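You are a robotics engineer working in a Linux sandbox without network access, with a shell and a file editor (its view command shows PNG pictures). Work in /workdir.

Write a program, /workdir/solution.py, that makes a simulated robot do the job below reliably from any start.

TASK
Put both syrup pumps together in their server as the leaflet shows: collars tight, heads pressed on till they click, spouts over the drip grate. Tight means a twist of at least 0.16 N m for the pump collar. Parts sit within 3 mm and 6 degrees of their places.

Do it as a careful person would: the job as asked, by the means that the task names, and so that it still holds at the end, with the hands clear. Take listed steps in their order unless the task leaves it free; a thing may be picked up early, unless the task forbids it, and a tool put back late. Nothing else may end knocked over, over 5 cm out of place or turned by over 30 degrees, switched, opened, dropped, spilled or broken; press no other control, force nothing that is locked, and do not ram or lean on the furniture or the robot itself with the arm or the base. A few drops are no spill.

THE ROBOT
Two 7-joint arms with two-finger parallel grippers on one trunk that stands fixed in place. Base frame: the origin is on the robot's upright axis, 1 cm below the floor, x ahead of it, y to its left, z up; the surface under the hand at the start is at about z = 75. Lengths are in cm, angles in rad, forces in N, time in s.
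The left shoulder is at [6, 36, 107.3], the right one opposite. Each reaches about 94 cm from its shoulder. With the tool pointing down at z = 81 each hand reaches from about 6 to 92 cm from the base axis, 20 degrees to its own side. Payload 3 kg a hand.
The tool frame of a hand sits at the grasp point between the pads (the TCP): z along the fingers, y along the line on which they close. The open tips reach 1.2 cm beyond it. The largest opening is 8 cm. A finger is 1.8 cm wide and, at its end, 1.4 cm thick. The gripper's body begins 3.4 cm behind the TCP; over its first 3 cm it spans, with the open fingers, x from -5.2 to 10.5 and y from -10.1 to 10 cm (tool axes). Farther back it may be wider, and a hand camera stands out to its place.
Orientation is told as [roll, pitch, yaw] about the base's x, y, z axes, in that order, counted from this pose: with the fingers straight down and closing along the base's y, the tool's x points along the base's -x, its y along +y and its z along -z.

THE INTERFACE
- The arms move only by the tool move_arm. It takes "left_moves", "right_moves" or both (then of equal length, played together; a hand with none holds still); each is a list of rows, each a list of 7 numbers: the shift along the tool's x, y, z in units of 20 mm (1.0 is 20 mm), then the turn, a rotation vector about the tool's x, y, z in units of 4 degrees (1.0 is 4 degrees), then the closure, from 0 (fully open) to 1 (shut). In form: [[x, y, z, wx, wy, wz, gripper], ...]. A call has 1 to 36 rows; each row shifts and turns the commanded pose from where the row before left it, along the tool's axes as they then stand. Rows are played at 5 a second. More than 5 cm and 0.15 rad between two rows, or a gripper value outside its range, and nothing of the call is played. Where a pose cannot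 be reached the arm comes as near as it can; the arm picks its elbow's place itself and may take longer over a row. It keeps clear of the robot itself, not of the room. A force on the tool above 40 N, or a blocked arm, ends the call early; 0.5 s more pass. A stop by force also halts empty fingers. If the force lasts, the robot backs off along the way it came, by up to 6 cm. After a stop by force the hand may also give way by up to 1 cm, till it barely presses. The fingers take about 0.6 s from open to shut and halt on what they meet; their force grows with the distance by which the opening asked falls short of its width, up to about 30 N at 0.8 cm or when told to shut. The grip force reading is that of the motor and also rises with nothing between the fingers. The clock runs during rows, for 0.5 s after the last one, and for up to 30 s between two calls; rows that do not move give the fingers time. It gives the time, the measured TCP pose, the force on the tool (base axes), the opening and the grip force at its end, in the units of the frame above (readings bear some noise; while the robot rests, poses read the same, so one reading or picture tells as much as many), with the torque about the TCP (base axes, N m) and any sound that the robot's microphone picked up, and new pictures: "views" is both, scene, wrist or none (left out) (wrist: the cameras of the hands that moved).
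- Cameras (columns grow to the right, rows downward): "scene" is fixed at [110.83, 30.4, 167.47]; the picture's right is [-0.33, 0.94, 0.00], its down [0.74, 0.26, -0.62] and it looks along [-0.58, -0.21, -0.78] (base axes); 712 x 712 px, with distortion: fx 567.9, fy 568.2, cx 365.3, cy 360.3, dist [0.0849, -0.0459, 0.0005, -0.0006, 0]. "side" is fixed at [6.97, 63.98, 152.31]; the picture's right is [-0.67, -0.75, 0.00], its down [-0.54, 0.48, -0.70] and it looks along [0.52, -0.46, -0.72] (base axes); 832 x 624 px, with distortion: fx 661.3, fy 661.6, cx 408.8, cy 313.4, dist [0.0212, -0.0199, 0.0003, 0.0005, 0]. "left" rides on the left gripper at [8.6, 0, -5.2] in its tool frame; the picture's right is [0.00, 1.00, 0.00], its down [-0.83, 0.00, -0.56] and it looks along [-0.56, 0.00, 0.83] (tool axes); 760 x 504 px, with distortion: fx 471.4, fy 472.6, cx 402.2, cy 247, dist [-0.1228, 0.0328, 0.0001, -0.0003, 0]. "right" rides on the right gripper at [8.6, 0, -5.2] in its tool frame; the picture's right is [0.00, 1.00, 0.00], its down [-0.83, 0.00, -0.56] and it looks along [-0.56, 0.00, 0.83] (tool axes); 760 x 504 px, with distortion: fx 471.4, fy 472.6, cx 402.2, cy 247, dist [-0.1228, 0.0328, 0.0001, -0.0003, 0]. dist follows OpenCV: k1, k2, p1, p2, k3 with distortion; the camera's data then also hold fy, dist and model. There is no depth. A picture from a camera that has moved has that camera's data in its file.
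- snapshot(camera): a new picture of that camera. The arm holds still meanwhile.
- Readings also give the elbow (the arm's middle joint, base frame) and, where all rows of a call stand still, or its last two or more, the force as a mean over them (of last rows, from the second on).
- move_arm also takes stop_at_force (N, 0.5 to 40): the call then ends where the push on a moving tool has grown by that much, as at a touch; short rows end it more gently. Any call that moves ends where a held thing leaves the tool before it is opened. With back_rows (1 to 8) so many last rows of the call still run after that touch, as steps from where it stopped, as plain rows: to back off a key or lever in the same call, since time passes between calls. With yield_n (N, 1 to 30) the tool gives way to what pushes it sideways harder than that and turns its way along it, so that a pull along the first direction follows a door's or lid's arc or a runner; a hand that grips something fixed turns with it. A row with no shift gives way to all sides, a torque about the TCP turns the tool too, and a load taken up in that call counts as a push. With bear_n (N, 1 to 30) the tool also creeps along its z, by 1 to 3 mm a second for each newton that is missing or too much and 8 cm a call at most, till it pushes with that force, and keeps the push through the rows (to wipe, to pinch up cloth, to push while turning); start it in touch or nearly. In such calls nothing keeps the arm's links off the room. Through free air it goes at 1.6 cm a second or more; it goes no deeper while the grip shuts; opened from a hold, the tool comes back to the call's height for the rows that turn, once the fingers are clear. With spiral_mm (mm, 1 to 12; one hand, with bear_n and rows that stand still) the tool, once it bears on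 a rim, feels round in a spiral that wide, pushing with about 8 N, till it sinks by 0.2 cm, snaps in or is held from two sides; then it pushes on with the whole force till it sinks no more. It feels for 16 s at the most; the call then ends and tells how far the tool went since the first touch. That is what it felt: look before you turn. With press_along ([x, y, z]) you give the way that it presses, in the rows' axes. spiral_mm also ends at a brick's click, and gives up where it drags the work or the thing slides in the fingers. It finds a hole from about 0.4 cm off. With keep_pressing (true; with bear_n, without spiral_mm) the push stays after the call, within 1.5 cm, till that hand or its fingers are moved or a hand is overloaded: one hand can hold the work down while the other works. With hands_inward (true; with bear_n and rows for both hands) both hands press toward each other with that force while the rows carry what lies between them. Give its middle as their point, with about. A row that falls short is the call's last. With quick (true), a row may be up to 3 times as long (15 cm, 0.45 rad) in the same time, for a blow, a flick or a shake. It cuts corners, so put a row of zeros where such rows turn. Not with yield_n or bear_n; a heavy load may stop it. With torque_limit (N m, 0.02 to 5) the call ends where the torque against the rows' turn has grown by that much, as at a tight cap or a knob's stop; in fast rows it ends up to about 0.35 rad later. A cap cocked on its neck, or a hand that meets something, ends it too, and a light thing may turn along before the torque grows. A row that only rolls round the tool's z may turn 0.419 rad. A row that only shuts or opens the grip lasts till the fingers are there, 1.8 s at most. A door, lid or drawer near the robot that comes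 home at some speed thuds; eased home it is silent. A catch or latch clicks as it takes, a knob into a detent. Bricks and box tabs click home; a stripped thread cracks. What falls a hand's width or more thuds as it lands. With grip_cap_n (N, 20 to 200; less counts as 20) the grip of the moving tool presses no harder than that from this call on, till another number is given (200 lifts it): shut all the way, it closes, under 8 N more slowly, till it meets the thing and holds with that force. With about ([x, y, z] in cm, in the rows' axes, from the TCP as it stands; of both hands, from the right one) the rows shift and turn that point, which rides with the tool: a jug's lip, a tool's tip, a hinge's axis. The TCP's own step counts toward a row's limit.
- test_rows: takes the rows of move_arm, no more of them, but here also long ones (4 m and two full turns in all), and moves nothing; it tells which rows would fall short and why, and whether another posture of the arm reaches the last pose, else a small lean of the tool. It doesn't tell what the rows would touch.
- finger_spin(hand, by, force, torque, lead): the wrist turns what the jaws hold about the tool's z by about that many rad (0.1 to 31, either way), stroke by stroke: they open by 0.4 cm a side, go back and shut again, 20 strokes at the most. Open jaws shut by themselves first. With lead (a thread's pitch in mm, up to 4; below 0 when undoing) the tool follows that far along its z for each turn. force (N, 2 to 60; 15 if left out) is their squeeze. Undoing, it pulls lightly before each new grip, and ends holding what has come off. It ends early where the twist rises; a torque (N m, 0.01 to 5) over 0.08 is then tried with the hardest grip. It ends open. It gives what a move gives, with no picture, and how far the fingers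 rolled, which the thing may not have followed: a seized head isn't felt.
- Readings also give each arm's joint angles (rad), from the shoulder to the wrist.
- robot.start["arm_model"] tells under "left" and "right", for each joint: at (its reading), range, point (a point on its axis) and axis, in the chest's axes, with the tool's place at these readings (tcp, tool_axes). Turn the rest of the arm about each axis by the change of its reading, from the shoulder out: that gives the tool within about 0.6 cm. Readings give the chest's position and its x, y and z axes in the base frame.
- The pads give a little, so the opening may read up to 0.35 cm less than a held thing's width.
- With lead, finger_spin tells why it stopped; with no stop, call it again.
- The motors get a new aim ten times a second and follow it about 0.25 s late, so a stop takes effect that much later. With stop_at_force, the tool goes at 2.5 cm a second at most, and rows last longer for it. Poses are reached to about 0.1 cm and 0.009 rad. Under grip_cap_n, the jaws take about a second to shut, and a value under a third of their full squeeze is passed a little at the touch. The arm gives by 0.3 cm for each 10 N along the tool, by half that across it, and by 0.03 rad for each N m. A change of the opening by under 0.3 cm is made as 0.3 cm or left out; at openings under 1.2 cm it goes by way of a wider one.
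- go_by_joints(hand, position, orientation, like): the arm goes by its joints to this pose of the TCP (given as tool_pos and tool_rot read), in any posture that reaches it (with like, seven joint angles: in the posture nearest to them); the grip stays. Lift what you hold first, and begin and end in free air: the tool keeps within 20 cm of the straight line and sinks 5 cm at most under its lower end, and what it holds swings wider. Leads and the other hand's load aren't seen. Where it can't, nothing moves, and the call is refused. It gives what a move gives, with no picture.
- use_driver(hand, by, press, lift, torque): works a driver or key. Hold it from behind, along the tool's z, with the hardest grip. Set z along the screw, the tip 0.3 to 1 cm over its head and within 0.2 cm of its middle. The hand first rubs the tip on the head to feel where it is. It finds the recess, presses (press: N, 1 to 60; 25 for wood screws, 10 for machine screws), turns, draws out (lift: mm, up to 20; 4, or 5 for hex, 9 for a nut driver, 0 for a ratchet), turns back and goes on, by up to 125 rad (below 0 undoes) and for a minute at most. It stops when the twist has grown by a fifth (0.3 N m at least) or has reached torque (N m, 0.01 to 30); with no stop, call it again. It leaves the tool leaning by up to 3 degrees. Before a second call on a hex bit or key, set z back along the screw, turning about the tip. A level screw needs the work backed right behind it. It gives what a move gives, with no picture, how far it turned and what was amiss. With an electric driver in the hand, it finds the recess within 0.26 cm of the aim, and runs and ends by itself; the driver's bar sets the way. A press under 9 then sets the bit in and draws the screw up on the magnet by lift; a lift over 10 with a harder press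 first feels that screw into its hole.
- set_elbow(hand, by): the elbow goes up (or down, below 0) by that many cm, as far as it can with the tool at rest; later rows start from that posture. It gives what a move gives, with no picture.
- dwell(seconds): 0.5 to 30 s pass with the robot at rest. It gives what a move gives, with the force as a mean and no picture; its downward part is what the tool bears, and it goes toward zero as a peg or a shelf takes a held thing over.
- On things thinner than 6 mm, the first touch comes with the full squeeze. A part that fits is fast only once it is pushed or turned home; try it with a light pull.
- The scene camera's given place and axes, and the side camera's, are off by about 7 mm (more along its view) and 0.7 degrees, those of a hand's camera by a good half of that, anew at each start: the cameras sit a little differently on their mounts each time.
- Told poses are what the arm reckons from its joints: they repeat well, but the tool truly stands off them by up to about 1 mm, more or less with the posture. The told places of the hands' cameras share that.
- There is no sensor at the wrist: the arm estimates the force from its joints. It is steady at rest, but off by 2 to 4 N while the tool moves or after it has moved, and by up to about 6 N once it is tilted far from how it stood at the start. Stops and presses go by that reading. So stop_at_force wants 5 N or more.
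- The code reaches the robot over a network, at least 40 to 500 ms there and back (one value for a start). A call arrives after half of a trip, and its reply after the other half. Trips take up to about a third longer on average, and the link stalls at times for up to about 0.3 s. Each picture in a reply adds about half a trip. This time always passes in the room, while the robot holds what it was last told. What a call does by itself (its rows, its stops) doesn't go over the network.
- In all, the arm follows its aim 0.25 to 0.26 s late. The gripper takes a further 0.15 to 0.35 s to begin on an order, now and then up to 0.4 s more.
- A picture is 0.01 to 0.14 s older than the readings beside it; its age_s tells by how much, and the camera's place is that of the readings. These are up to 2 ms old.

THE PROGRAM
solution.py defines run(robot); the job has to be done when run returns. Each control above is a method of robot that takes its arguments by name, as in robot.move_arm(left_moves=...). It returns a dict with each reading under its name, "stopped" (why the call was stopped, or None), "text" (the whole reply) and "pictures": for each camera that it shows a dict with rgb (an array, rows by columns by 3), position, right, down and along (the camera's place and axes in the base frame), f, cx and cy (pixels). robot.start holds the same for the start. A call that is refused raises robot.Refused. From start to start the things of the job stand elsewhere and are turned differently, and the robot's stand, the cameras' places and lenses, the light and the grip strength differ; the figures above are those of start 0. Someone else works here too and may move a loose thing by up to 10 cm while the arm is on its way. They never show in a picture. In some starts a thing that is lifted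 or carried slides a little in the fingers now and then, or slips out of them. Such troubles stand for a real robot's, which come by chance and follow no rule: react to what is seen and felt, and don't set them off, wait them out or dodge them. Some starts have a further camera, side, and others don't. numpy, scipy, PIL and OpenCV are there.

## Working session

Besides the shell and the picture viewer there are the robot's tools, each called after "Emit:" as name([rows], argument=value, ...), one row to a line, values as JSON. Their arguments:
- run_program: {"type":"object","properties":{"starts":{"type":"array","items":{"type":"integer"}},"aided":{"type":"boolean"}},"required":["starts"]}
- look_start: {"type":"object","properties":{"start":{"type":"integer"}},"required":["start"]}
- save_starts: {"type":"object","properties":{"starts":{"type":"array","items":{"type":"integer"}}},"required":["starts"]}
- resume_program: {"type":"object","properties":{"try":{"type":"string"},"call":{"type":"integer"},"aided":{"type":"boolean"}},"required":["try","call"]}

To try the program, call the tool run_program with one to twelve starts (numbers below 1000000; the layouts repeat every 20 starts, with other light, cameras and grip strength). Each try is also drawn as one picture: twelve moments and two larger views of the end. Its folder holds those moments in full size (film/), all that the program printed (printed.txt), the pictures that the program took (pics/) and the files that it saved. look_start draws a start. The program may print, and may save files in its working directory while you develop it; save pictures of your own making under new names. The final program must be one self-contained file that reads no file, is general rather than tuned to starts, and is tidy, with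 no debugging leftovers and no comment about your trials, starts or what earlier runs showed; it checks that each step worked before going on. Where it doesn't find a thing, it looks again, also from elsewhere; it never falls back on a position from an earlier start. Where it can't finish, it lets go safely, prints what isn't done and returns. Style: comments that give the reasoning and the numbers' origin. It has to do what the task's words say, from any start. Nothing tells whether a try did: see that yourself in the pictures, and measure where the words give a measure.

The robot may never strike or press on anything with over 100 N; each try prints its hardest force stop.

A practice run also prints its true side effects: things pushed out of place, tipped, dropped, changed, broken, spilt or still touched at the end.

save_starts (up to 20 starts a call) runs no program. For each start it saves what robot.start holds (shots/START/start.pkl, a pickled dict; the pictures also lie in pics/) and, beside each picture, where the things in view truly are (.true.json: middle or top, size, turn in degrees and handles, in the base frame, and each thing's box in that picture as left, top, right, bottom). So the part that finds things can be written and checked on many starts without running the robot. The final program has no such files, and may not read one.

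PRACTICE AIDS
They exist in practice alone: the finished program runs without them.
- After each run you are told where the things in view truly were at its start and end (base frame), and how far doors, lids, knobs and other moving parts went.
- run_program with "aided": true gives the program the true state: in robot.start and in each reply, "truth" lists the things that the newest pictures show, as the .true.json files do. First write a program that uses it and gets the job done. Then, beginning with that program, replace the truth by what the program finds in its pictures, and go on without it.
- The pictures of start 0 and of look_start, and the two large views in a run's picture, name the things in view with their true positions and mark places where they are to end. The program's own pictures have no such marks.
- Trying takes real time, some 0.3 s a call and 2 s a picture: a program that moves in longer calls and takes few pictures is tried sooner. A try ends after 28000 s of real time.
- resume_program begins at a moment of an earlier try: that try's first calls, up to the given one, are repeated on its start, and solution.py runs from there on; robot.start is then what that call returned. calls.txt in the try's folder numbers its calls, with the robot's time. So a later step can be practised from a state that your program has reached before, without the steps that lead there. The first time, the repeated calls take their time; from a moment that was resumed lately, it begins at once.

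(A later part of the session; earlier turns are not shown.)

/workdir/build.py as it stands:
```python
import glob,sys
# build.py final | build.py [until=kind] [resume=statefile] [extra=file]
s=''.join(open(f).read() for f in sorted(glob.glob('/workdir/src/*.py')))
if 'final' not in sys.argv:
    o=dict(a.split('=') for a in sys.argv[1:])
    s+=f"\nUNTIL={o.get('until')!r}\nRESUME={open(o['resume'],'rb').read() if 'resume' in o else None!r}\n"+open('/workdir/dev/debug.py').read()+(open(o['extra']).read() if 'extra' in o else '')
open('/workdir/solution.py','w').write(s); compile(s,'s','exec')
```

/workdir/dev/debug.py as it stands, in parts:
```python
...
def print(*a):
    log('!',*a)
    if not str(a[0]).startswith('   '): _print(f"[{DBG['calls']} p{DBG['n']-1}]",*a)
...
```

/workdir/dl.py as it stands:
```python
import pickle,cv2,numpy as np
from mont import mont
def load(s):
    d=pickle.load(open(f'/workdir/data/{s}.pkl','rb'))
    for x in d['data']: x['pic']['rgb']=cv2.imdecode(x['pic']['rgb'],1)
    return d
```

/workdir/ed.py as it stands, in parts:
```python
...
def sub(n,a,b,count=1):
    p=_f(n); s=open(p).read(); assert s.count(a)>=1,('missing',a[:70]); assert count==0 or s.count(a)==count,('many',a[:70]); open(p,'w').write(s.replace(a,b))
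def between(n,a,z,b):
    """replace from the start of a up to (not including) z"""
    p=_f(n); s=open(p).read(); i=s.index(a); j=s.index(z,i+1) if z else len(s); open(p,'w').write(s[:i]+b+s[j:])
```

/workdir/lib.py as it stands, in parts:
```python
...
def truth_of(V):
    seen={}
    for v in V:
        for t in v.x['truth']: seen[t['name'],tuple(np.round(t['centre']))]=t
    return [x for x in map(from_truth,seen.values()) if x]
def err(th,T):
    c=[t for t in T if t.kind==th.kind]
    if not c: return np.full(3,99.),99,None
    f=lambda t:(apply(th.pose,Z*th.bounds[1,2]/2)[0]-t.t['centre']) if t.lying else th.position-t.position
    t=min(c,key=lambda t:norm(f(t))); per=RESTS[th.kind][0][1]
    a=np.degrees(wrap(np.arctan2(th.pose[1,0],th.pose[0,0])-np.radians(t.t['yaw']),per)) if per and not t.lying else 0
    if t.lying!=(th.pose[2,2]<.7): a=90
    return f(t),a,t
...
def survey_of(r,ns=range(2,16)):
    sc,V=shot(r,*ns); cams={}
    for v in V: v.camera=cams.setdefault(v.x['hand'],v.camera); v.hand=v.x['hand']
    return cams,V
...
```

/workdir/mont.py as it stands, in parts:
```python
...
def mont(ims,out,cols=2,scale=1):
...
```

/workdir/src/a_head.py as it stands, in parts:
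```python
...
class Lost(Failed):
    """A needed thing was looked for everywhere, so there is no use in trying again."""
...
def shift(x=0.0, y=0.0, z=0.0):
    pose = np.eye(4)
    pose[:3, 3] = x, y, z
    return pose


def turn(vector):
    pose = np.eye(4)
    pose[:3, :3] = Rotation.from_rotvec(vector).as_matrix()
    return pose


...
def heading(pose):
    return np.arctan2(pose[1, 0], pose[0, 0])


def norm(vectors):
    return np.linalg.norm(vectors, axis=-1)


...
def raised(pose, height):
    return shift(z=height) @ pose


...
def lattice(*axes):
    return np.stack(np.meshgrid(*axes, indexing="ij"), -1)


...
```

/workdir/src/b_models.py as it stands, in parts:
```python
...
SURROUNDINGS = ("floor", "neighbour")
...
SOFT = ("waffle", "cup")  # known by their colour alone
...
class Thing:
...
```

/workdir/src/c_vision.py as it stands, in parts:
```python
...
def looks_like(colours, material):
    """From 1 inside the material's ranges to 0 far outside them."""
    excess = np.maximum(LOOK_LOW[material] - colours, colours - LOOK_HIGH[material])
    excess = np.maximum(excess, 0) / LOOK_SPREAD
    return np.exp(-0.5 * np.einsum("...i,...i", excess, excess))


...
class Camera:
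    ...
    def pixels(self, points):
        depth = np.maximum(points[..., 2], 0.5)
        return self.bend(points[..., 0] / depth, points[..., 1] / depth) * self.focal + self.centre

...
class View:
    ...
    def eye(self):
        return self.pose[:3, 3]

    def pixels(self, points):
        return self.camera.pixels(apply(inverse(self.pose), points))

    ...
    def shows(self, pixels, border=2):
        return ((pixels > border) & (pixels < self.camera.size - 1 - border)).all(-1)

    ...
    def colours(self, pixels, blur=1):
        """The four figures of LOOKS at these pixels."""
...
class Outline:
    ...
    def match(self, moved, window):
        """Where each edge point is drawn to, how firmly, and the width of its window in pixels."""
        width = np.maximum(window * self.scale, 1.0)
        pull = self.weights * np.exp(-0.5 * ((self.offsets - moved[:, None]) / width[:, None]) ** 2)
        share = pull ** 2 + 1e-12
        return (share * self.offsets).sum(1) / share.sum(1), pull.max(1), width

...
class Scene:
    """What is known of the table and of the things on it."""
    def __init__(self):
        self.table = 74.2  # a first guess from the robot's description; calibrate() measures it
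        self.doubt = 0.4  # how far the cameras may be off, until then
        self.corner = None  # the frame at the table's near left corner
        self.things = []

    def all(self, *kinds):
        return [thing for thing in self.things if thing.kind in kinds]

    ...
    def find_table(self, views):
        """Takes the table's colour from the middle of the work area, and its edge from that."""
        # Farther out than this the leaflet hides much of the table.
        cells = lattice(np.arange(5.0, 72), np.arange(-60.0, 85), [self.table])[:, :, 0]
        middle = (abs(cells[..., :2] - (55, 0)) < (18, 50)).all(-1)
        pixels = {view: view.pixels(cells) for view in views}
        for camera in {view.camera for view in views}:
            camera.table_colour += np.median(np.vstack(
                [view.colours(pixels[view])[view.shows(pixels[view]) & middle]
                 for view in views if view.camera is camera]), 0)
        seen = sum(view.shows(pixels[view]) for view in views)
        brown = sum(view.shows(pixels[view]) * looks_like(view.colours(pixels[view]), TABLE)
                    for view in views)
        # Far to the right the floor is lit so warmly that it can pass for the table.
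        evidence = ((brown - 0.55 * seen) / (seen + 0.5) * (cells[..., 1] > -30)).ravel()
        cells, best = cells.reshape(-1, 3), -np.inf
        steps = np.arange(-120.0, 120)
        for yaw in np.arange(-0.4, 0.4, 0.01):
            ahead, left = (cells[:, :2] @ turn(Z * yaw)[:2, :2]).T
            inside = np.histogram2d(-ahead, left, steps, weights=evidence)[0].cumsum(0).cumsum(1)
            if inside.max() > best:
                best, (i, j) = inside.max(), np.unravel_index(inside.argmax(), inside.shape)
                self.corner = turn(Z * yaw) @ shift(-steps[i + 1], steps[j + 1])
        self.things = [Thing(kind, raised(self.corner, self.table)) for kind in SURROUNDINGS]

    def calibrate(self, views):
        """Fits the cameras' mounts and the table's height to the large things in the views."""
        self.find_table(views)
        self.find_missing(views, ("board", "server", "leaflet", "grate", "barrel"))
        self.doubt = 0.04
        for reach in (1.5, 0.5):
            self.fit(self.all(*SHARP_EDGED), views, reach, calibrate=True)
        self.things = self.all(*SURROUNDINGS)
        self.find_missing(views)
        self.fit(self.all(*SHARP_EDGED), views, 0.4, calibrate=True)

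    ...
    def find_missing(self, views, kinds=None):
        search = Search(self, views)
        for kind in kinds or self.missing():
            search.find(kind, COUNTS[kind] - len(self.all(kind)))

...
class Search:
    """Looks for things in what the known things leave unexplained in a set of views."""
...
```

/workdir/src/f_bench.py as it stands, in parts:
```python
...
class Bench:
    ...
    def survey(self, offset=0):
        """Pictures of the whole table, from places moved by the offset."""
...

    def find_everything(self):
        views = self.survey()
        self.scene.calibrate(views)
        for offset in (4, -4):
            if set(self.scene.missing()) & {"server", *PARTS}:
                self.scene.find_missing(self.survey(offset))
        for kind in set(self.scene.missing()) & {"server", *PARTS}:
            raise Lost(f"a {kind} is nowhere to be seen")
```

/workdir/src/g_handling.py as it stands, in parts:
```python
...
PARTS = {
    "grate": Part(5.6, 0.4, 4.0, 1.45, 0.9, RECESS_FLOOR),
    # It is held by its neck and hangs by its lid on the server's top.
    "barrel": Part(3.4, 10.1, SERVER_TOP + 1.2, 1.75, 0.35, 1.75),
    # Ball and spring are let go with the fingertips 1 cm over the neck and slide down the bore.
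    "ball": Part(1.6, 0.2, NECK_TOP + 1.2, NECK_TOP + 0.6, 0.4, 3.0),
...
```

View /workdir/v/a.png

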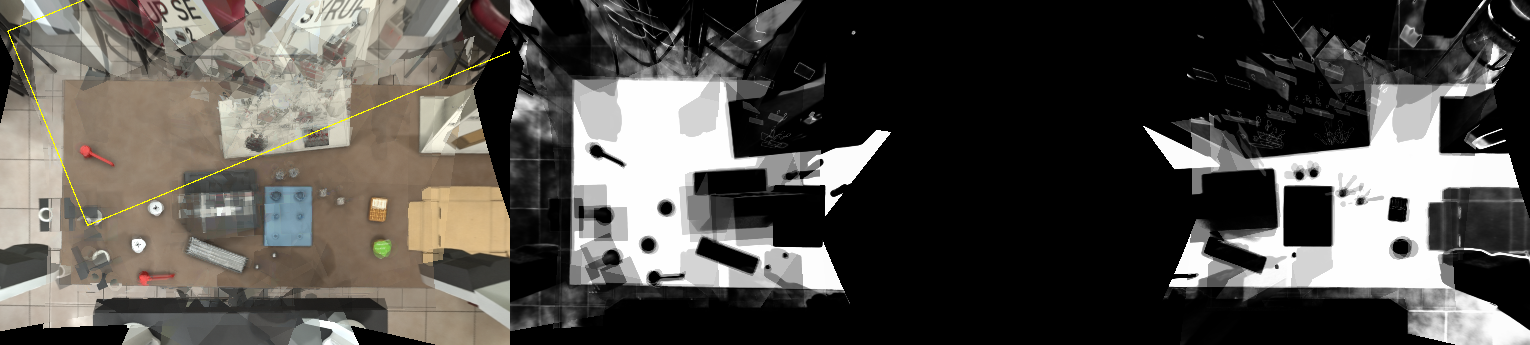

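View /workdir/v/b.png

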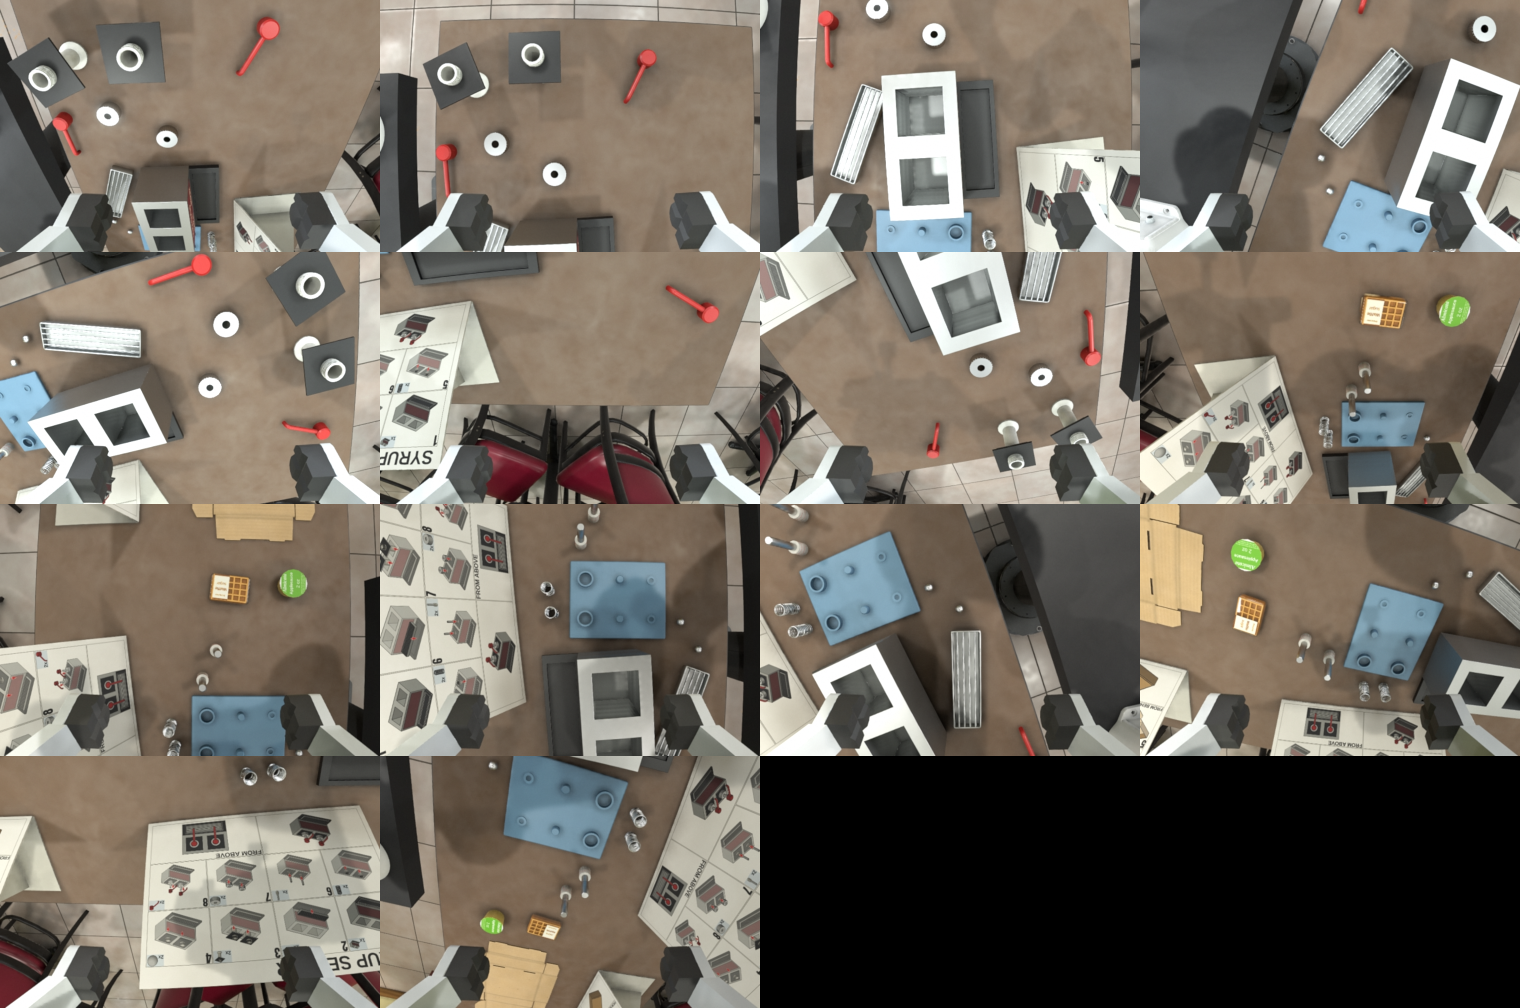

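```bash
cd /workdir; cat > t65.py <<'E'
from lib import *
import os,re
best={}
for d in sorted(glob.glob('runs/*_start*')):
    if os.path.exists(d+'/p015.pkl') and os.path.exists(d+'/p002.pkl'):
        r,s=re.match(r'runs/(\d+)_start(\d+)',d).groups()
        try:
            x=pickle.load(open(d+'/p002.pkl','rb'))
            if x['corner'] is None: best[int(s)]=f'{r}_{s}'
        except Exception as e: pass
out={}
for s,r in sorted(best.items()):
    try: cams,V=survey_of(r)
    except Exception as e: print(r,repr(e)); continue
    for c in cams.values(): c.error=np.eye(4); c.table_colour=np.zeros(4,np.float32)
    sc=Scene(); sc.find_table(V)
    G=lattice(np.arange(5.0,110),np.arange(-60.0,85),[sc.table])[:,:,0]
    seen=np.array([v.shows(v.pixels(G)) for v in V]); col=np.array([v.colours(v.pixels(G)) for v in V]).astype(np.float16)
    out[s]=dict(r=r,corner=sc.corner,seen=seen,col=col)
    print(r,sc.corner[:2,3].round(0),round(heading(sc.corner),2),end=' | ')
pickle.dump(out,open('data/tables.pkl','wb'))
E
python3 t65.py 2>&1 | cut -c1-4000; df -h . | tail -1
```

```text
025_0 [32. 58.] 0.0 | 025_1 [25. 61.] -0.01 | 025_2 [21. 61.] 0.0 | 020_3 [42. 45.] -0.06 | 022_4 [34. 65.] -0.01 | 025_5 [33. 48.] 0.06 | 025_6 [23. 62.] 0.0 | 025_7 [31. 53.] -0.04 | 025_8 [28. 38.] 0.1 | 025_9 [35. 60.] 0.06 | 025_10 [21. 54.] 0.04 | 025_11 [43. 62.] -0.06 | 031_22 [22. 61.] -0.01 | 031_23 [41. 45.] -0.03 | 031_24 [34. 63.] -0.01 | 031_29 [36. 59.] 0.06 | 031_32 [30. 62.] -0.01 | 031_33 [20. 55.] 0.03 | 031_34 [29. 54.] 0.07 | 031_35 [34. 54.] -0.08 | 031_36 [33. 50.] -0.08 | 031_37 [31. 49.] -0.08 | 031_38 [29. 44.] -0.05 | 031_39 [21. 59.] 0.03 | 035_42 [21. 61.] 0.0 | 035_43 [42. 45.] -0.06 | 035_44 [33. 63.] 0.01 | 035_49 [35. 60.] 0.06 | 035_56 [33. 49.] -0.08 | 035_57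 [31. 48.] -0.09 | 035_58 [29. 45.] -0.07 | 035_59 [23. 57.] 0.04 | 038_61 [26. 61.] -0.01 | 040_63 [41. 45.] -0.05 | 038_66 [22. 62.] 0.01 | 040_69 [36. 60.] 0.05 | 039_76 [34. 49.] -0.09 | 041_100 [32. 58.] 0.0 | 041_101 [45. 51.] 0.39 | 041_102 [20. 61.] 0.01 | 041_103 [42. 45.] -0.06 | 041_104 [34. 64.] -0.01 | 041_105 [33. 48.] 0.06 | 041_106 [24. 63.] -0.01 | 041_107 [32. 52.] -0.04 | 041_108 [28. 39.] 0.07 | 041_109 [36. 59.] 0.05 | 
/dev/vda        252G   11G   71G  13% /
```

```bash
cd /workdir; cat > t66.py <<'E'
from lib import *
D=pickle.load(open('data/tables.pkl','rb'))
G=lattice(np.arange(5.0,110),np.arange(-60.0,85),[74.2])[:,:,0]
def solve(ev,w,mask):
    cells=G.reshape(-1,3); steps=np.arange(-120.0,120); S=[]; yaws=np.arange(-.3,.3,.01)
    for yaw in yaws:
        ahead,left=(cells[:,:2]@turn(Z*yaw)[:2,:2]).T
        I=np.histogram2d(-ahead,left,steps,weights=(ev*mask).ravel())[0].cumsum(0).cumsum(1)
        S.append(2*I[w:-w,w:-w]-I[:-2*w,:-2*w]-I[2*w:,2*w:] if w else I)
    S=np.array(S); k,i,j=np.unravel_index(S.argmax(),S.shape); c=turn(Z*yaws[k])@shift(-steps[i+w+1],steps[j+w+1])
    pk=(S==ndimage.maximum_filter(S,(7,7,7))); v=np.sort(S[pk])[::-1]
    return c,v[0],v[1]
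ims=[]
for s,d in D.items():
    seen=d['seen'].sum(0); brown=(d['seen']*looks_like(d['col'].astype(np.float32),TABLE)).sum(0)
    ev=(brown-.5*seen)/(seen+.5); o=f'{s:3d} '
    for w,mask in ((3,G[...,0]<100),(6,G[...,0]<100),(10,G[...,0]<100)):
        c,a,b=solve(ev,w,mask); o+=f'| {c[0,3]:.0f} {c[1,3]:.0f} {heading(c):+.2f} {a:4.0f} {b/a:.2f} '
    print(o); im=cv2.cvtColor((255*(ev+.5)).clip(0,255).astype(np.uint8)[::-1,::-1].copy(),cv2.COLOR_GRAY2BGR); cv2.putText(im,str(s),(2,12),0,.4,(0,255,255)); ims.append(im)
mont(ims,'v/a.png',8,1.4)
E
python3 t66.py 2>&1 | cut -c1-200
```

```text
  0 | 32 59 +0.00  313 0.69 | 31 59 +0.01  599 0.67 | 32 59 +0.00  969 0.71 
  1 | 25 62 -0.02  257 0.69 | 25 61 -0.01  573 0.77 | 25 61 -0.01  967 0.82 
  2 | 20 61 +0.01  303 0.75 | 20 61 +0.01  582 0.75 | 20 61 +0.01  947 0.74 
  3 | 41 44 -0.04  282 0.60 | 41 44 -0.04  576 0.59 | 40 45 -0.03  941 0.60 
  4 | 34 65 -0.01  322 0.71 | 34 65 -0.01  596 0.71 | 34 65 -0.01  988 0.72 
  5 | 33 48 +0.06  247 0.61 | 32 48 +0.06  456 0.75 | 34 49 +0.05  758 0.90 
  6 | 23 62 +0.00  209 0.84 | 22 62 +0.01  469 0.86 | 22 62 +0.01  771 0.89 
  7 | 31 53 -0.03  311 0.62 | 30 52 -0.02  618 0.58 | 31 53 -0.03 1088 0.60 
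  8 | 28 38 +0.10  270 0.63 | 28 38 +0.10  554 0.68 | 28 38 +0.10  945 0.51 
  9 | 35 61 +0.06  315 0.78 | 35 61 +0.06  575 0.77 | 35 61 +0.06  924 0.76 
 10 | 21 54 +0.02  311 0.61 | 21 54 +0.02  634 0.66 | 21 54 +0.02 1056 0.65 
 11 | 42 62 -0.05  305 0.80 | 41 61 -0.04  662 0.79 | 41 61 -0.04 1116 0.78 
 22 | 21 60 +0.00  285 0.75 | 20 60 +0.01  571 0.76 | 20 60 +0.01  929 0.75 
 23 | 41 45 -0.03  283 0.60 | 40 45 -0.03  564 0.62 | 41 45 -0.03  932 0.64 
 24 | 33 62 +0.01  270 0.70 | 33 62 +0.01  534 0.69 | 34 63 -0.01  914 0.68 
 29 | 36 60 +0.05  293 0.72 | 35 60 +0.06  537 0.73 | 36 60 +0.05  871 0.76 
 32 | 28 61 +0.01  259 0.64 | 27 61 +0.01  527 0.68 | 28 61 +0.00  912 0.71 
 33 | 20 54 +0.04  314 0.65 | 20 54 +0.04  628 0.64 | 20 55 +0.03 1054 0.66 
 34 | 29 54 +0.08  254 0.72 | 29 54 +0.08  513 0.67 | 29 54 +0.08  879 0.66 
 35 | 34 55 -0.07  310 0.63 | 34 55 -0.07  625 0.62 | 34 55 -0.07 1126 0.63 
 36 | 33 50 -0.08  307 0.60 | 33 50 -0.08  622 0.64 | 33 50 -0.08 1111 0.54 
 37 | 31 49 -0.08  284 0.59 | 31 49 -0.08  609 0.59 | 31 49 -0.08 1029 0.58 
 38 | 29 44 -0.07  278 0.62 | 30 45 -0.08  623 0.58 | 29 44 -0.06 1039 0.61 
 39 | 21 59 +0.03  271 0.70 | 21 59 +0.03  591 0.72 | 21 58 +0.04  963 0.74 
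 42 | 20 61 +0.01  267 0.76 | 20 61 +0.01  540 0.77 | 20 61 +0.01  900 0.76 
 43 | 41 44 -0.04  309 0.62 | 41 44 -0.04  625 0.61 | 41 44 -0.04 1021 0.61 
 44 | 33 63 +0.00  321 0.64 | 33 63 +0.00  621 0.65 | 34 64 -0.01 1029 0.66 
 49 | 36 61 +0.05  308 0.73 | 34 60 +0.06  579 0.75 | 36 61 +0.05  935 0.74 
 56 | 33 49 -0.08  311 0.65 | 33 49 -0.08  630 0.63 | 33 49 -0.08 1119 0.53 
 57 | 31 48 -0.09  293 0.59 | 31 48 -0.09  601 0.57 | 31 49 -0.08  990 0.57 
 58 | 29 45 -0.07  262 0.60 | 29 45 -0.07  605 0.59 | 29 45 -0.06 1006 0.62 
 59 | 23 57 +0.04  336 0.64 | 23 57 +0.04  692 0.65 | 23 57 +0.04 1085 0.66 
 61 | 24 60 +0.01  251 0.66 | 25 61 -0.01  558 0.76 | 25 61 -0.01  960 0.81 
 63 | 40 45 -0.03  280 0.59 | 40 45 -0.03  566 0.62 | 40 45 -0.03  932 0.64 
 66 | 22 62 +0.00  263 0.73 | 21 62 +0.01  572 0.80 | 21 62 +0.01  952 0.75 
 69 | 36 61 +0.05  314 0.75 | 35 60 +0.06  578 0.78 | 36 61 +0.05  920 0.80 
 76 | 32 49 -0.07  300 0.62 | 34 49 -0.09  617 0.65 | 33 50 -0.08 1104 0.54 
100 | 32 59 +0.02  295 0.69 | 31 59 +0.02  581 0.67 | 32 59 +0.01  949 0.71 
101 | 26 60 -0.01  265 0.70 | 26 60 -0.01  589 0.78 | 25 61 -0.02  993 0.82 
102 | 20 61 +0.01  257 0.79 | 20 61 +0.01  514 0.81 | 20 61 +0.01  856 0.80 
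103 | 42 44 -0.04  273 0.60 | 41 44 -0.04  556 0.60 | 42 44 -0.04  911 0.62 
104 | 34 64 -0.01  295 0.68 | 33 63 +0.00  568 0.68 | 34 64 -0.01  953 0.69 
105 | 33 48 +0.06  254 0.58 | 32 48 +0.06  487 0.70 | 34 49 +0.05  827 0.76 
106 | 24 63 -0.01  327 0.69 | 24 63 -0.01  635 0.72 | 24 63 -0.01 1023 0.74 
107 | 32 52 -0.03  319 0.61 | 32 52 -0.03  617 0.58 | 32 52 -0.03 1095 0.59 
108 | 27 37 +0.12  184 0.70 | 28 39 +0.08  440 0.82 | 27 39 +0.10  812 0.53 
109 | 36 60 +0.05  281 0.75 | 35 59 +0.06  530 0.76 | 36 59 +0.05  849 0.80 
```

View /workdir/v/a.png

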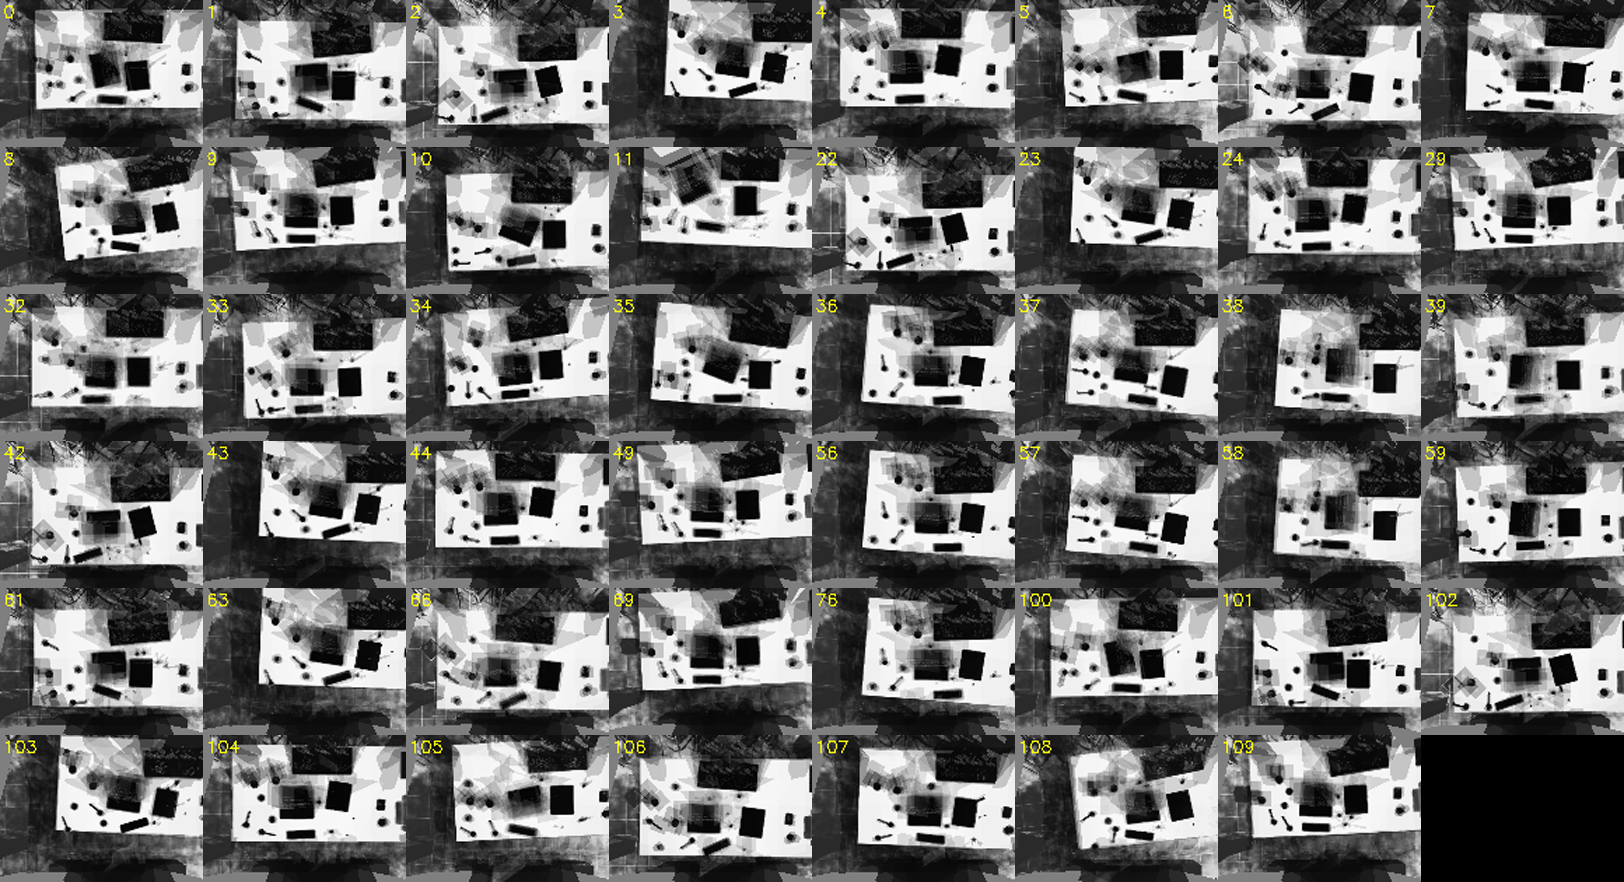

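```bash
cd /workdir; cat > t67.py <<'E'
from lib import *
D=pickle.load(open('data/tables.pkl','rb'))
G=lattice(np.arange(5.0,110),np.arange(-60.0,85),[74.2])[:,:,0]
steps=np.arange(-120.0,120); yaws=np.arange(-.3,.3,.01); cells=G.reshape(-1,3); R={}
for s,d in D.items():
    seen=d['seen'].sum(0); brown=(d['seen']*looks_like(d['col'].astype(np.float32),TABLE)).sum(0)
    for name,ev in (('soft',(brown-.5*seen)/(seen+.5)),('sign',np.sign(brown-.5*seen)/2),('sign.6',np.sign(brown-.6*seen)/2)):
      for far in (75,95):
        I=np.array([np.histogram2d(*((cells[:,:2]@turn(Z*yaw)[:2,:2])*(-1,1)).T,steps,weights=(ev*(G[...,0]<far)).ravel())[0].cumsum(0).cumsum(1) for yaw in yaws])
        for w,lam in itertools.product((2,4),(0,.05,.1)):
            S=(2+lam*w/4)*I[:,w:-w,w:-w]-I[:,:-2*w,:-2*w]-I[:,2*w:,2*w:]
            k,i,j=np.unravel_index(S.argmax(),S.shape); c=turn(Z*yaws[k])@shift(-steps[i+w+1],steps[j+w+1])
            ref=D[61 if s==101 else s]['corner']; P=np.array([lattice(-steps[w+1:][:S.shape[1]],steps[w+1:][:S.shape[2]])@turn(Z*y)[:2,:2].T for y in yaws])
            bad=(norm(P-ref[:2,3])>5)|(abs(yaws-heading(ref))>.07)[:,None,None]
            R.setdefault((name,far,w,lam),[]).append((S[bad].max()/S[~bad].max(),norm((c-ref)[:2,3]),s))
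for k,v in R.items(): v=np.array(v); print(k,np.sort(v[:,0])[-3:],v[v[:,0].argmax(),2],v[:,1].max().round(1))
E
python3 t67.py 2>&1 | cut -c1-200
```

```text
('soft', 75, 2, 0) [0.84 0.85 0.9 ] 11.0 1.9
('soft', 75, 2, 0.05) [0.85 0.86 0.9 ] 11.0 1.9
('soft', 75, 2, 0.1) [0.85 0.88 0.91] 11.0 1.9
('soft', 75, 4, 0) [0.84 0.9  0.9 ] 11.0 1.9
('soft', 75, 4, 0.05) [0.85 0.91 0.91] 108.0 1.9
('soft', 75, 4, 0.1) [0.86 0.91 0.92] 108.0 1.9
('soft', 95, 2, 0) [0.78 0.81 0.81] 6.0 1.9
('soft', 95, 2, 0.05) [0.81 0.82 0.85] 6.0 1.9
('soft', 95, 2, 0.1) [0.83 0.83 0.88] 6.0 1.9
('soft', 95, 4, 0) [0.82 0.83 0.89] 108.0 2.3
('soft', 95, 4, 0.05) [0.84 0.85 0.9 ] 108.0 2.3
('soft', 95, 4, 0.1) [0.86 0.87 0.9 ] 108.0 2.3
('sign', 75, 2, 0) [0.83 0.83 0.89] 69.0 1.3
('sign', 75, 2, 0.05) [0.83 0.85 0.88] 69.0 1.3
('sign', 75, 2, 0.1) [0.85 0.86 0.88] 69.0 1.3
('sign', 75, 4, 0) [0.88 0.92 0.97] 108.0 1.8
('sign', 75, 4, 0.05) [0.87 0.93 0.98] 108.0 1.8
('sign', 75, 4, 0.1) [0.88 0.93 0.99] 108.0 1.8
('sign', 95, 2, 0) [0.77 0.8  0.82] 6.0 1.3
('sign', 95, 2, 0.05) [0.78 0.8  0.85] 6.0 1.3
('sign', 95, 2, 0.1) [0.8  0.8  0.87] 6.0 1.3
('sign', 95, 4, 0) [0.84 0.89 0.91] 108.0 1.8
('sign', 95, 4, 0.05) [0.85 0.91 0.92] 108.0 1.8
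('sign', 95, 4, 0.1) [0.87 0.92 0.93] 108.0 1.8
('sign.6', 75, 2, 0) [0.85 0.86 0.89] 6.0 2.3
('sign.6', 75, 2, 0.05) [0.85 0.86 0.9 ] 6.0 2.3
('sign.6', 75, 2, 0.1) [0.84 0.87 0.9 ] 6.0 2.3
('sign.6', 75, 4, 0) [0.84 0.88 0.93] 108.0 2.3
('sign.6', 75, 4, 0.05) [0.84 0.89 0.94] 108.0 2.3
('sign.6', 75, 4, 0.1) [0.85 0.89 0.95] 108.0 2.3
('sign.6', 95, 2, 0) [0.77 0.78 0.85] 6.0 2.3
('sign.6', 95, 2, 0.05) [0.77 0.79 0.86] 6.0 2.3
('sign.6', 95, 2, 0.1) [0.77 0.81 0.87] 6.0 1.5
('sign.6', 95, 4, 0) [0.82 0.84 0.87] 108.0 1.6
('sign.6', 95, 4, 0.05) [0.83 0.85 0.88] 108.0 1.6
('sign.6', 95, 4, 0.1) [0.85 0.87 0.89] 108.0 1.6
```

```bash
cd /workdir; cat ed.py; cat > e9.py <<'E'
from ed import *
between('c','        # Farther out than this the leaflet','        self.things = [Thing(kind, raised(self.corner','''        cells = lattice(np.arange(5.0, 95), np.arange(-60.0, 85), [self.table])[:, :, 0]
        middle = (abs(cells[..., :2] - (55, 0)) < (18, 50)).all(-1)
        pixels = {view: view.pixels(cells) for view in views}
        for camera in {view.camera for view in views}:
            camera.table_colour += np.median(np.vstack(
                [view.colours(pixels[view])[view.shows(pixels[view]) & middle]
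                 for view in views if view.camera is camera]), 0)
        seen = sum(view.shows(pixels[view]) for view in views)
        brown = sum(view.shows(pixels[view]) * looks_like(view.colours(pixels[view]), TABLE)
                    for view in views)
        evidence = ((brown - seen / 2) / (seen + 0.5)).ravel()
        steps, best = np.arange(-120.0, 120), -np.inf
        for yaw in np.arange(-0.3, 0.3, 0.01):
            ahead, left = (cells[..., :2].reshape(-1, 2) @ turn(Z * yaw)[:2, :2]).T
            inside = np.histogram2d(-ahead, left, steps, weights=evidence)[0].cumsum(0).cumsum(1)
            # Things cover much of the table, so only the 2 cm on either side of its edge count.
            contrast = 2 * inside[2:-2, 2:-2] - inside[:-4, :-4] - inside[4:, 4:]
            if contrast.max() > best:
                best, (i, j) = contrast.max(), np.unravel_index(contrast.argmax(), contrast.shape)
                self.corner = turn(Z * yaw) @ shift(-steps[i + 3], steps[j + 3])
''')
sub('c','''        self.doubt = 0.4  # how far the cameras may be off, until then
''','''        self.doubt = None  # how far the cameras may be off
''')
sub('c','''        self.find_table(views)
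        self.find_missing(views, ("board",''','''        self.find_table(views)
        self.doubt = 0.4  # as the robot's description says, and a tenth of that after the fit
        self.find_missing(views, ("board",''')
E
python3 e9.py; python3 - <<'E'
p='/workdir/src/f_bench.py'; s=open(p).read(); i=s.index('    def find_everything')
s=s[:i]+'''    def find_everything(self):
        """Looks for what is missing from other places; if that fails too, it begins afresh."""
        for offset, read in zip((0, 4, -4, 2), (self.scene.calibrate, self.scene.find_missing) * 2):
            read(self.survey(offset))
            missing = [kind for kind in self.scene.missing() if kind in ("server", *PARTS)]
            if not missing:
                return
        raise Lost(f"nowhere to be seen: {', '.join(missing)}")


'''
open(p,'w').write(s)
E
sed -n '/def find_table/,/def missing/p' src/c_vision.py; cp data/tables.pkl data/tables_old.pkl; python3 t65.py | cut -c1-2000; cat t3.py | head -30; cat par.sh
```

```text
import glob
def _f(n): return glob.glob(f'/workdir/src/{n}_*.py')[0]
def sub(n,a,b,count=1):
    p=_f(n); s=open(p).read(); assert s.count(a)>=1,('missing',a[:70]); assert count==0 or s.count(a)==count,('many',a[:70]); open(p,'w').write(s.replace(a,b))
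def between(n,a,z,b):
    """replace from the start of a up to (not including) z"""
    p=_f(n); s=open(p).read(); i=s.index(a); j=s.index(z,i+1) if z else len(s); open(p,'w').write(s[:i]+b+s[j:])
    def find_table(self, views):
        """Takes the table's colour from the middle of the work area, and its edge from that."""
        cells = lattice(np.arange(5.0, 95), np.arange(-60.0, 85), [self.table])[:, :, 0]
        middle = (abs(cells[..., :2] - (55, 0)) < (18, 50)).all(-1)
        pixels = {view: view.pixels(cells) for view in views}
        for camera in {view.camera for view in views}:
            camera.table_colour += np.median(np.vstack(
                [view.colours(pixels[view])[view.shows(pixels[view]) & middle]
                 for view in views if view.camera is camera]), 0)
        seen = sum(view.shows(pixels[view]) for view in views)
        brown = sum(view.shows(pixels[view]) * looks_like(view.colours(pixels[view]), TABLE)
                    for view in views)
        evidence = ((brown - seen / 2) / (seen + 0.5)).ravel()
        steps, best = np.arange(-120.0, 120), -np.inf
        for yaw in np.arange(-0.3, 0.3, 0.01):
            ahead, left = (cells[..., :2].reshape(-1, 2) @ turn(Z * yaw)[:2, :2]).T
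            inside = np.histogram2d(-ahead, left, steps, weights=evidence)[0].cumsum(0).cumsum(1)
            # Things cover much of the table, so only the 2 cm on either side of its edge count.
            contrast = 2 * inside[2:-2, 2:-2] - inside[:-4, :-4] - inside[4:, 4:]
            if contrast.max() > best:
                best, (i, j) = contrast.max(), np.unravel_index(contrast.argmax(), contrast.shape)
                self.corner = turn(Z * yaw) @ shift(-steps[i + 3], steps[j + 3])
        self.things = [Thing(kind, raised(self.corner, self.table)) for kind in SURROUNDINGS]

    def calibrate(self, views):
        """Fits the cameras' mounts and the table's height to the large things in the views."""
        self.find_table(views)
        self.doubt = 0.4  # as the robot's description says, and a tenth of that after the fit
        self.find_missing(views, ("board", "server", "leaflet", "grate", "barrel"))
        self.doubt = 0.04
        for reach in (1.5, 0.5):
            self.fit(self.all(*SHARP_EDGED), views, reach, calibrate=True)
        self.things = self.all(*SURROUNDINGS)
        self.find_missing(views)
        self.fit(self.all(*SHARP_EDGED), views, 0.4, calibrate=True)

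    def missing(self):
025_0 [32. 59.] 0.0 | 025_1 [25. 61.] -0.01 | 025_2 [20. 61.] 0.01 | 020_3 [41. 44.] -0.04 | 022_4 [34. 65.] -0.01 | 025_5 [33. 48.] 0.06 | 025_6 [23. 62.] 0.0 | 025_7 [31. 53.] -0.03 | 025_8 [28. 38.] 0.1 | 025_9 [35. 61.] 0.06 | 025_10 [21. 54.] 0.02 | 025_11 [42. 62.] -0.05 | 031_22 [21. 60.] 0.0 | 031_23 [41. 45.] -0.03 | 031_24 [34. 63.] -0.01 | 031_29 [36. 60.] 0.05 | 031_32 [30. 62.] -0.01 | 031_33 [20. 54.] 0.04 | 031_34 [29. 54.] 0.08 | 031_35 [34. 55.] -0.07 | 031_36 [33. 50.] -0.08 | 031_37 [31. 49.] -0.08 | 031_38 [29. 44.] -0.07 | 031_39 [21. 59.] 0.03 | 035_42 [21. 61.] 0.0 | 035_43 [41. 44.] -0.04 | 035_44 [34. 64.] -0.01 | 035_49 [36. 61.] 0.05 | 035_56 [33. 49.] -0.08 | 035_57 [31. 48.] -0.09 | 035_58 [29. 45.] -0.06 | 035_59 [23. 57.] 0.04 | 038_61 [24. 60.] 0.01 | 040_63 [40. 45.] -0.03 | 038_66 [24. 63.] -0.01 | 040_69 [36. 61.] 0.05 | 039_76 [34. 49.] -0.09 | 041_100 [32. 59.] 0.02 | 041_101 [26. 60.] -0.01 | 041_102 [20. 61.] 0.01 | 041_103 [42. 44.] -0.04 | 041_104 [34. 64.] -0.01 | 041_105 [33. 48.] 0.06 | 041_106 [24. 63.] -0.01 | 041_107 [32. 52.] -0.03 | 041_108 [27. 38.] 0.12 | 041_109 [37. 60.] 0.04 | 
from lib import *
import sys,time
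for s in map(int,sys.argv[1:]):
    d=load(s); cams,V=views_of(d); V=[v for v in V if v.tag=='survey']; t0=time.time(); T=truth_of(V)
    sc=Scene(); sc.calibrate(V)
    print(s,f'{time.time()-t0:.0f}s table',round(sc.table-[float(t.position[2]) for t in T if t.kind=='server'][0],2),'missing',[k for k,n in COUNTS.items() if len(sc.all(k))<(1 if k=='leaflet' else n)],'wrong',[(t.kind,t.position) for t in sc.things if t.kind not in('leaflet','floor') and (norm(err(t,T)[0][:2])>1 or abs(err(t,T)[1])>20)],[t.position[:2].round() for t in sc.all('leaflet')])
    pickle.dump(dict(table=sc.table,border=sc.corner,things=[(t.kind,t.pose) for t in sc.things],cams={h:(c.error,c.table_colour) for h,c in cams.items()}),open(f'data/sv{s}.pkl','wb'))
#!/bin/bash
export OMP_NUM_THREADS=1 OPENBLAS_NUM_THREADS=1
python3 $1 0 1 2 3 4 5 6 7 8 9 > /tmp/a.txt 2>&1 &
python3 $1 10 11 12 13 14 15 16 17 18 19 > /tmp/b.txt 2>&1; wait; cat /tmp/a.txt /tmp/b.txt
```

```bash
cd /workdir; cat > t68.py <<'E'
from lib import *
import sys,time
REC=[]
old=Search.find
def find(self,kind,count=1,solids=None):
    global is_convincing
    seen=[]; oc=Search.candidates; of=Scene.fit
    def cand(s,*a):
        for sc_,th in oc(s,*a): seen.append([sc_,None,th]); yield sc_,th
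    def fit(s,things,*a,**k):
        r=of(s,things,*a,**k); seen[-1][1]=r; return r
    Search.candidates,Scene.fit=cand,fit
    try: f=old(self,kind,count,solids)
    finally: Search.candidates,Scene.fit=oc,of
    REC.append((kind,seen,f)); return f
Search.find=find
for r in sys.argv[1:]:
    cams,V=survey_of(r); T=truth_of(V); REC.clear()
    for c in cams.values(): c.error=np.eye(4); c.table_colour=np.zeros(4,np.float32)
    sc=Scene(); sc.calibrate(V); weak=[]; false=[]
    for n,(kind,seen,f) in enumerate(REC):
        if kind in SOFT: continue
        for a,b,th in seen:
            if th in f: weak.append((round(float(a*b),2),round(float(b),2),kind+'1'*(n<5)))
            elif all(norm(th.middle-o.middle)>max(2,o.radius) for o in f): false.append((round(float(a*b),2),round(float(b),2),kind+'1'*(n<5)))
    print(r,'missing',sc.missing(),'wrong',[(t.kind,t.position) for t in sc.things if T and t.kind not in('leaflet',*SURROUNDINGS) and (norm(err(t,T)[0][:2])>1 or abs(err(t,T)[1])>20)],'weak',*sorted(weak)[:2],min(weak,key=lambda e:e[1]),'false',max(false),flush=True)
E
python3 -c "
import pickle;print(*[d['r'] for d in pickle.load(open('data/tables.pkl','rb')).values()][::-1])" > /tmp/rs.txt
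(OMP_NUM_THREADS=1 OPENBLAS_NUM_THREADS=1 nohup nice python3 t68.py $(cat /tmp/rs.txt) > o1.txt 2>&1 &) ; python3 build.py; sleep 60; cat o1.txt | cut -c1-200
```

```text
041_109 missing [] wrong [] weak (0.24, 0.65, 'barrel1') (0.26, 0.66, 'leaflet') (0.45, 0.58, 'board') false (0.13, 0.34, 'server1')
```

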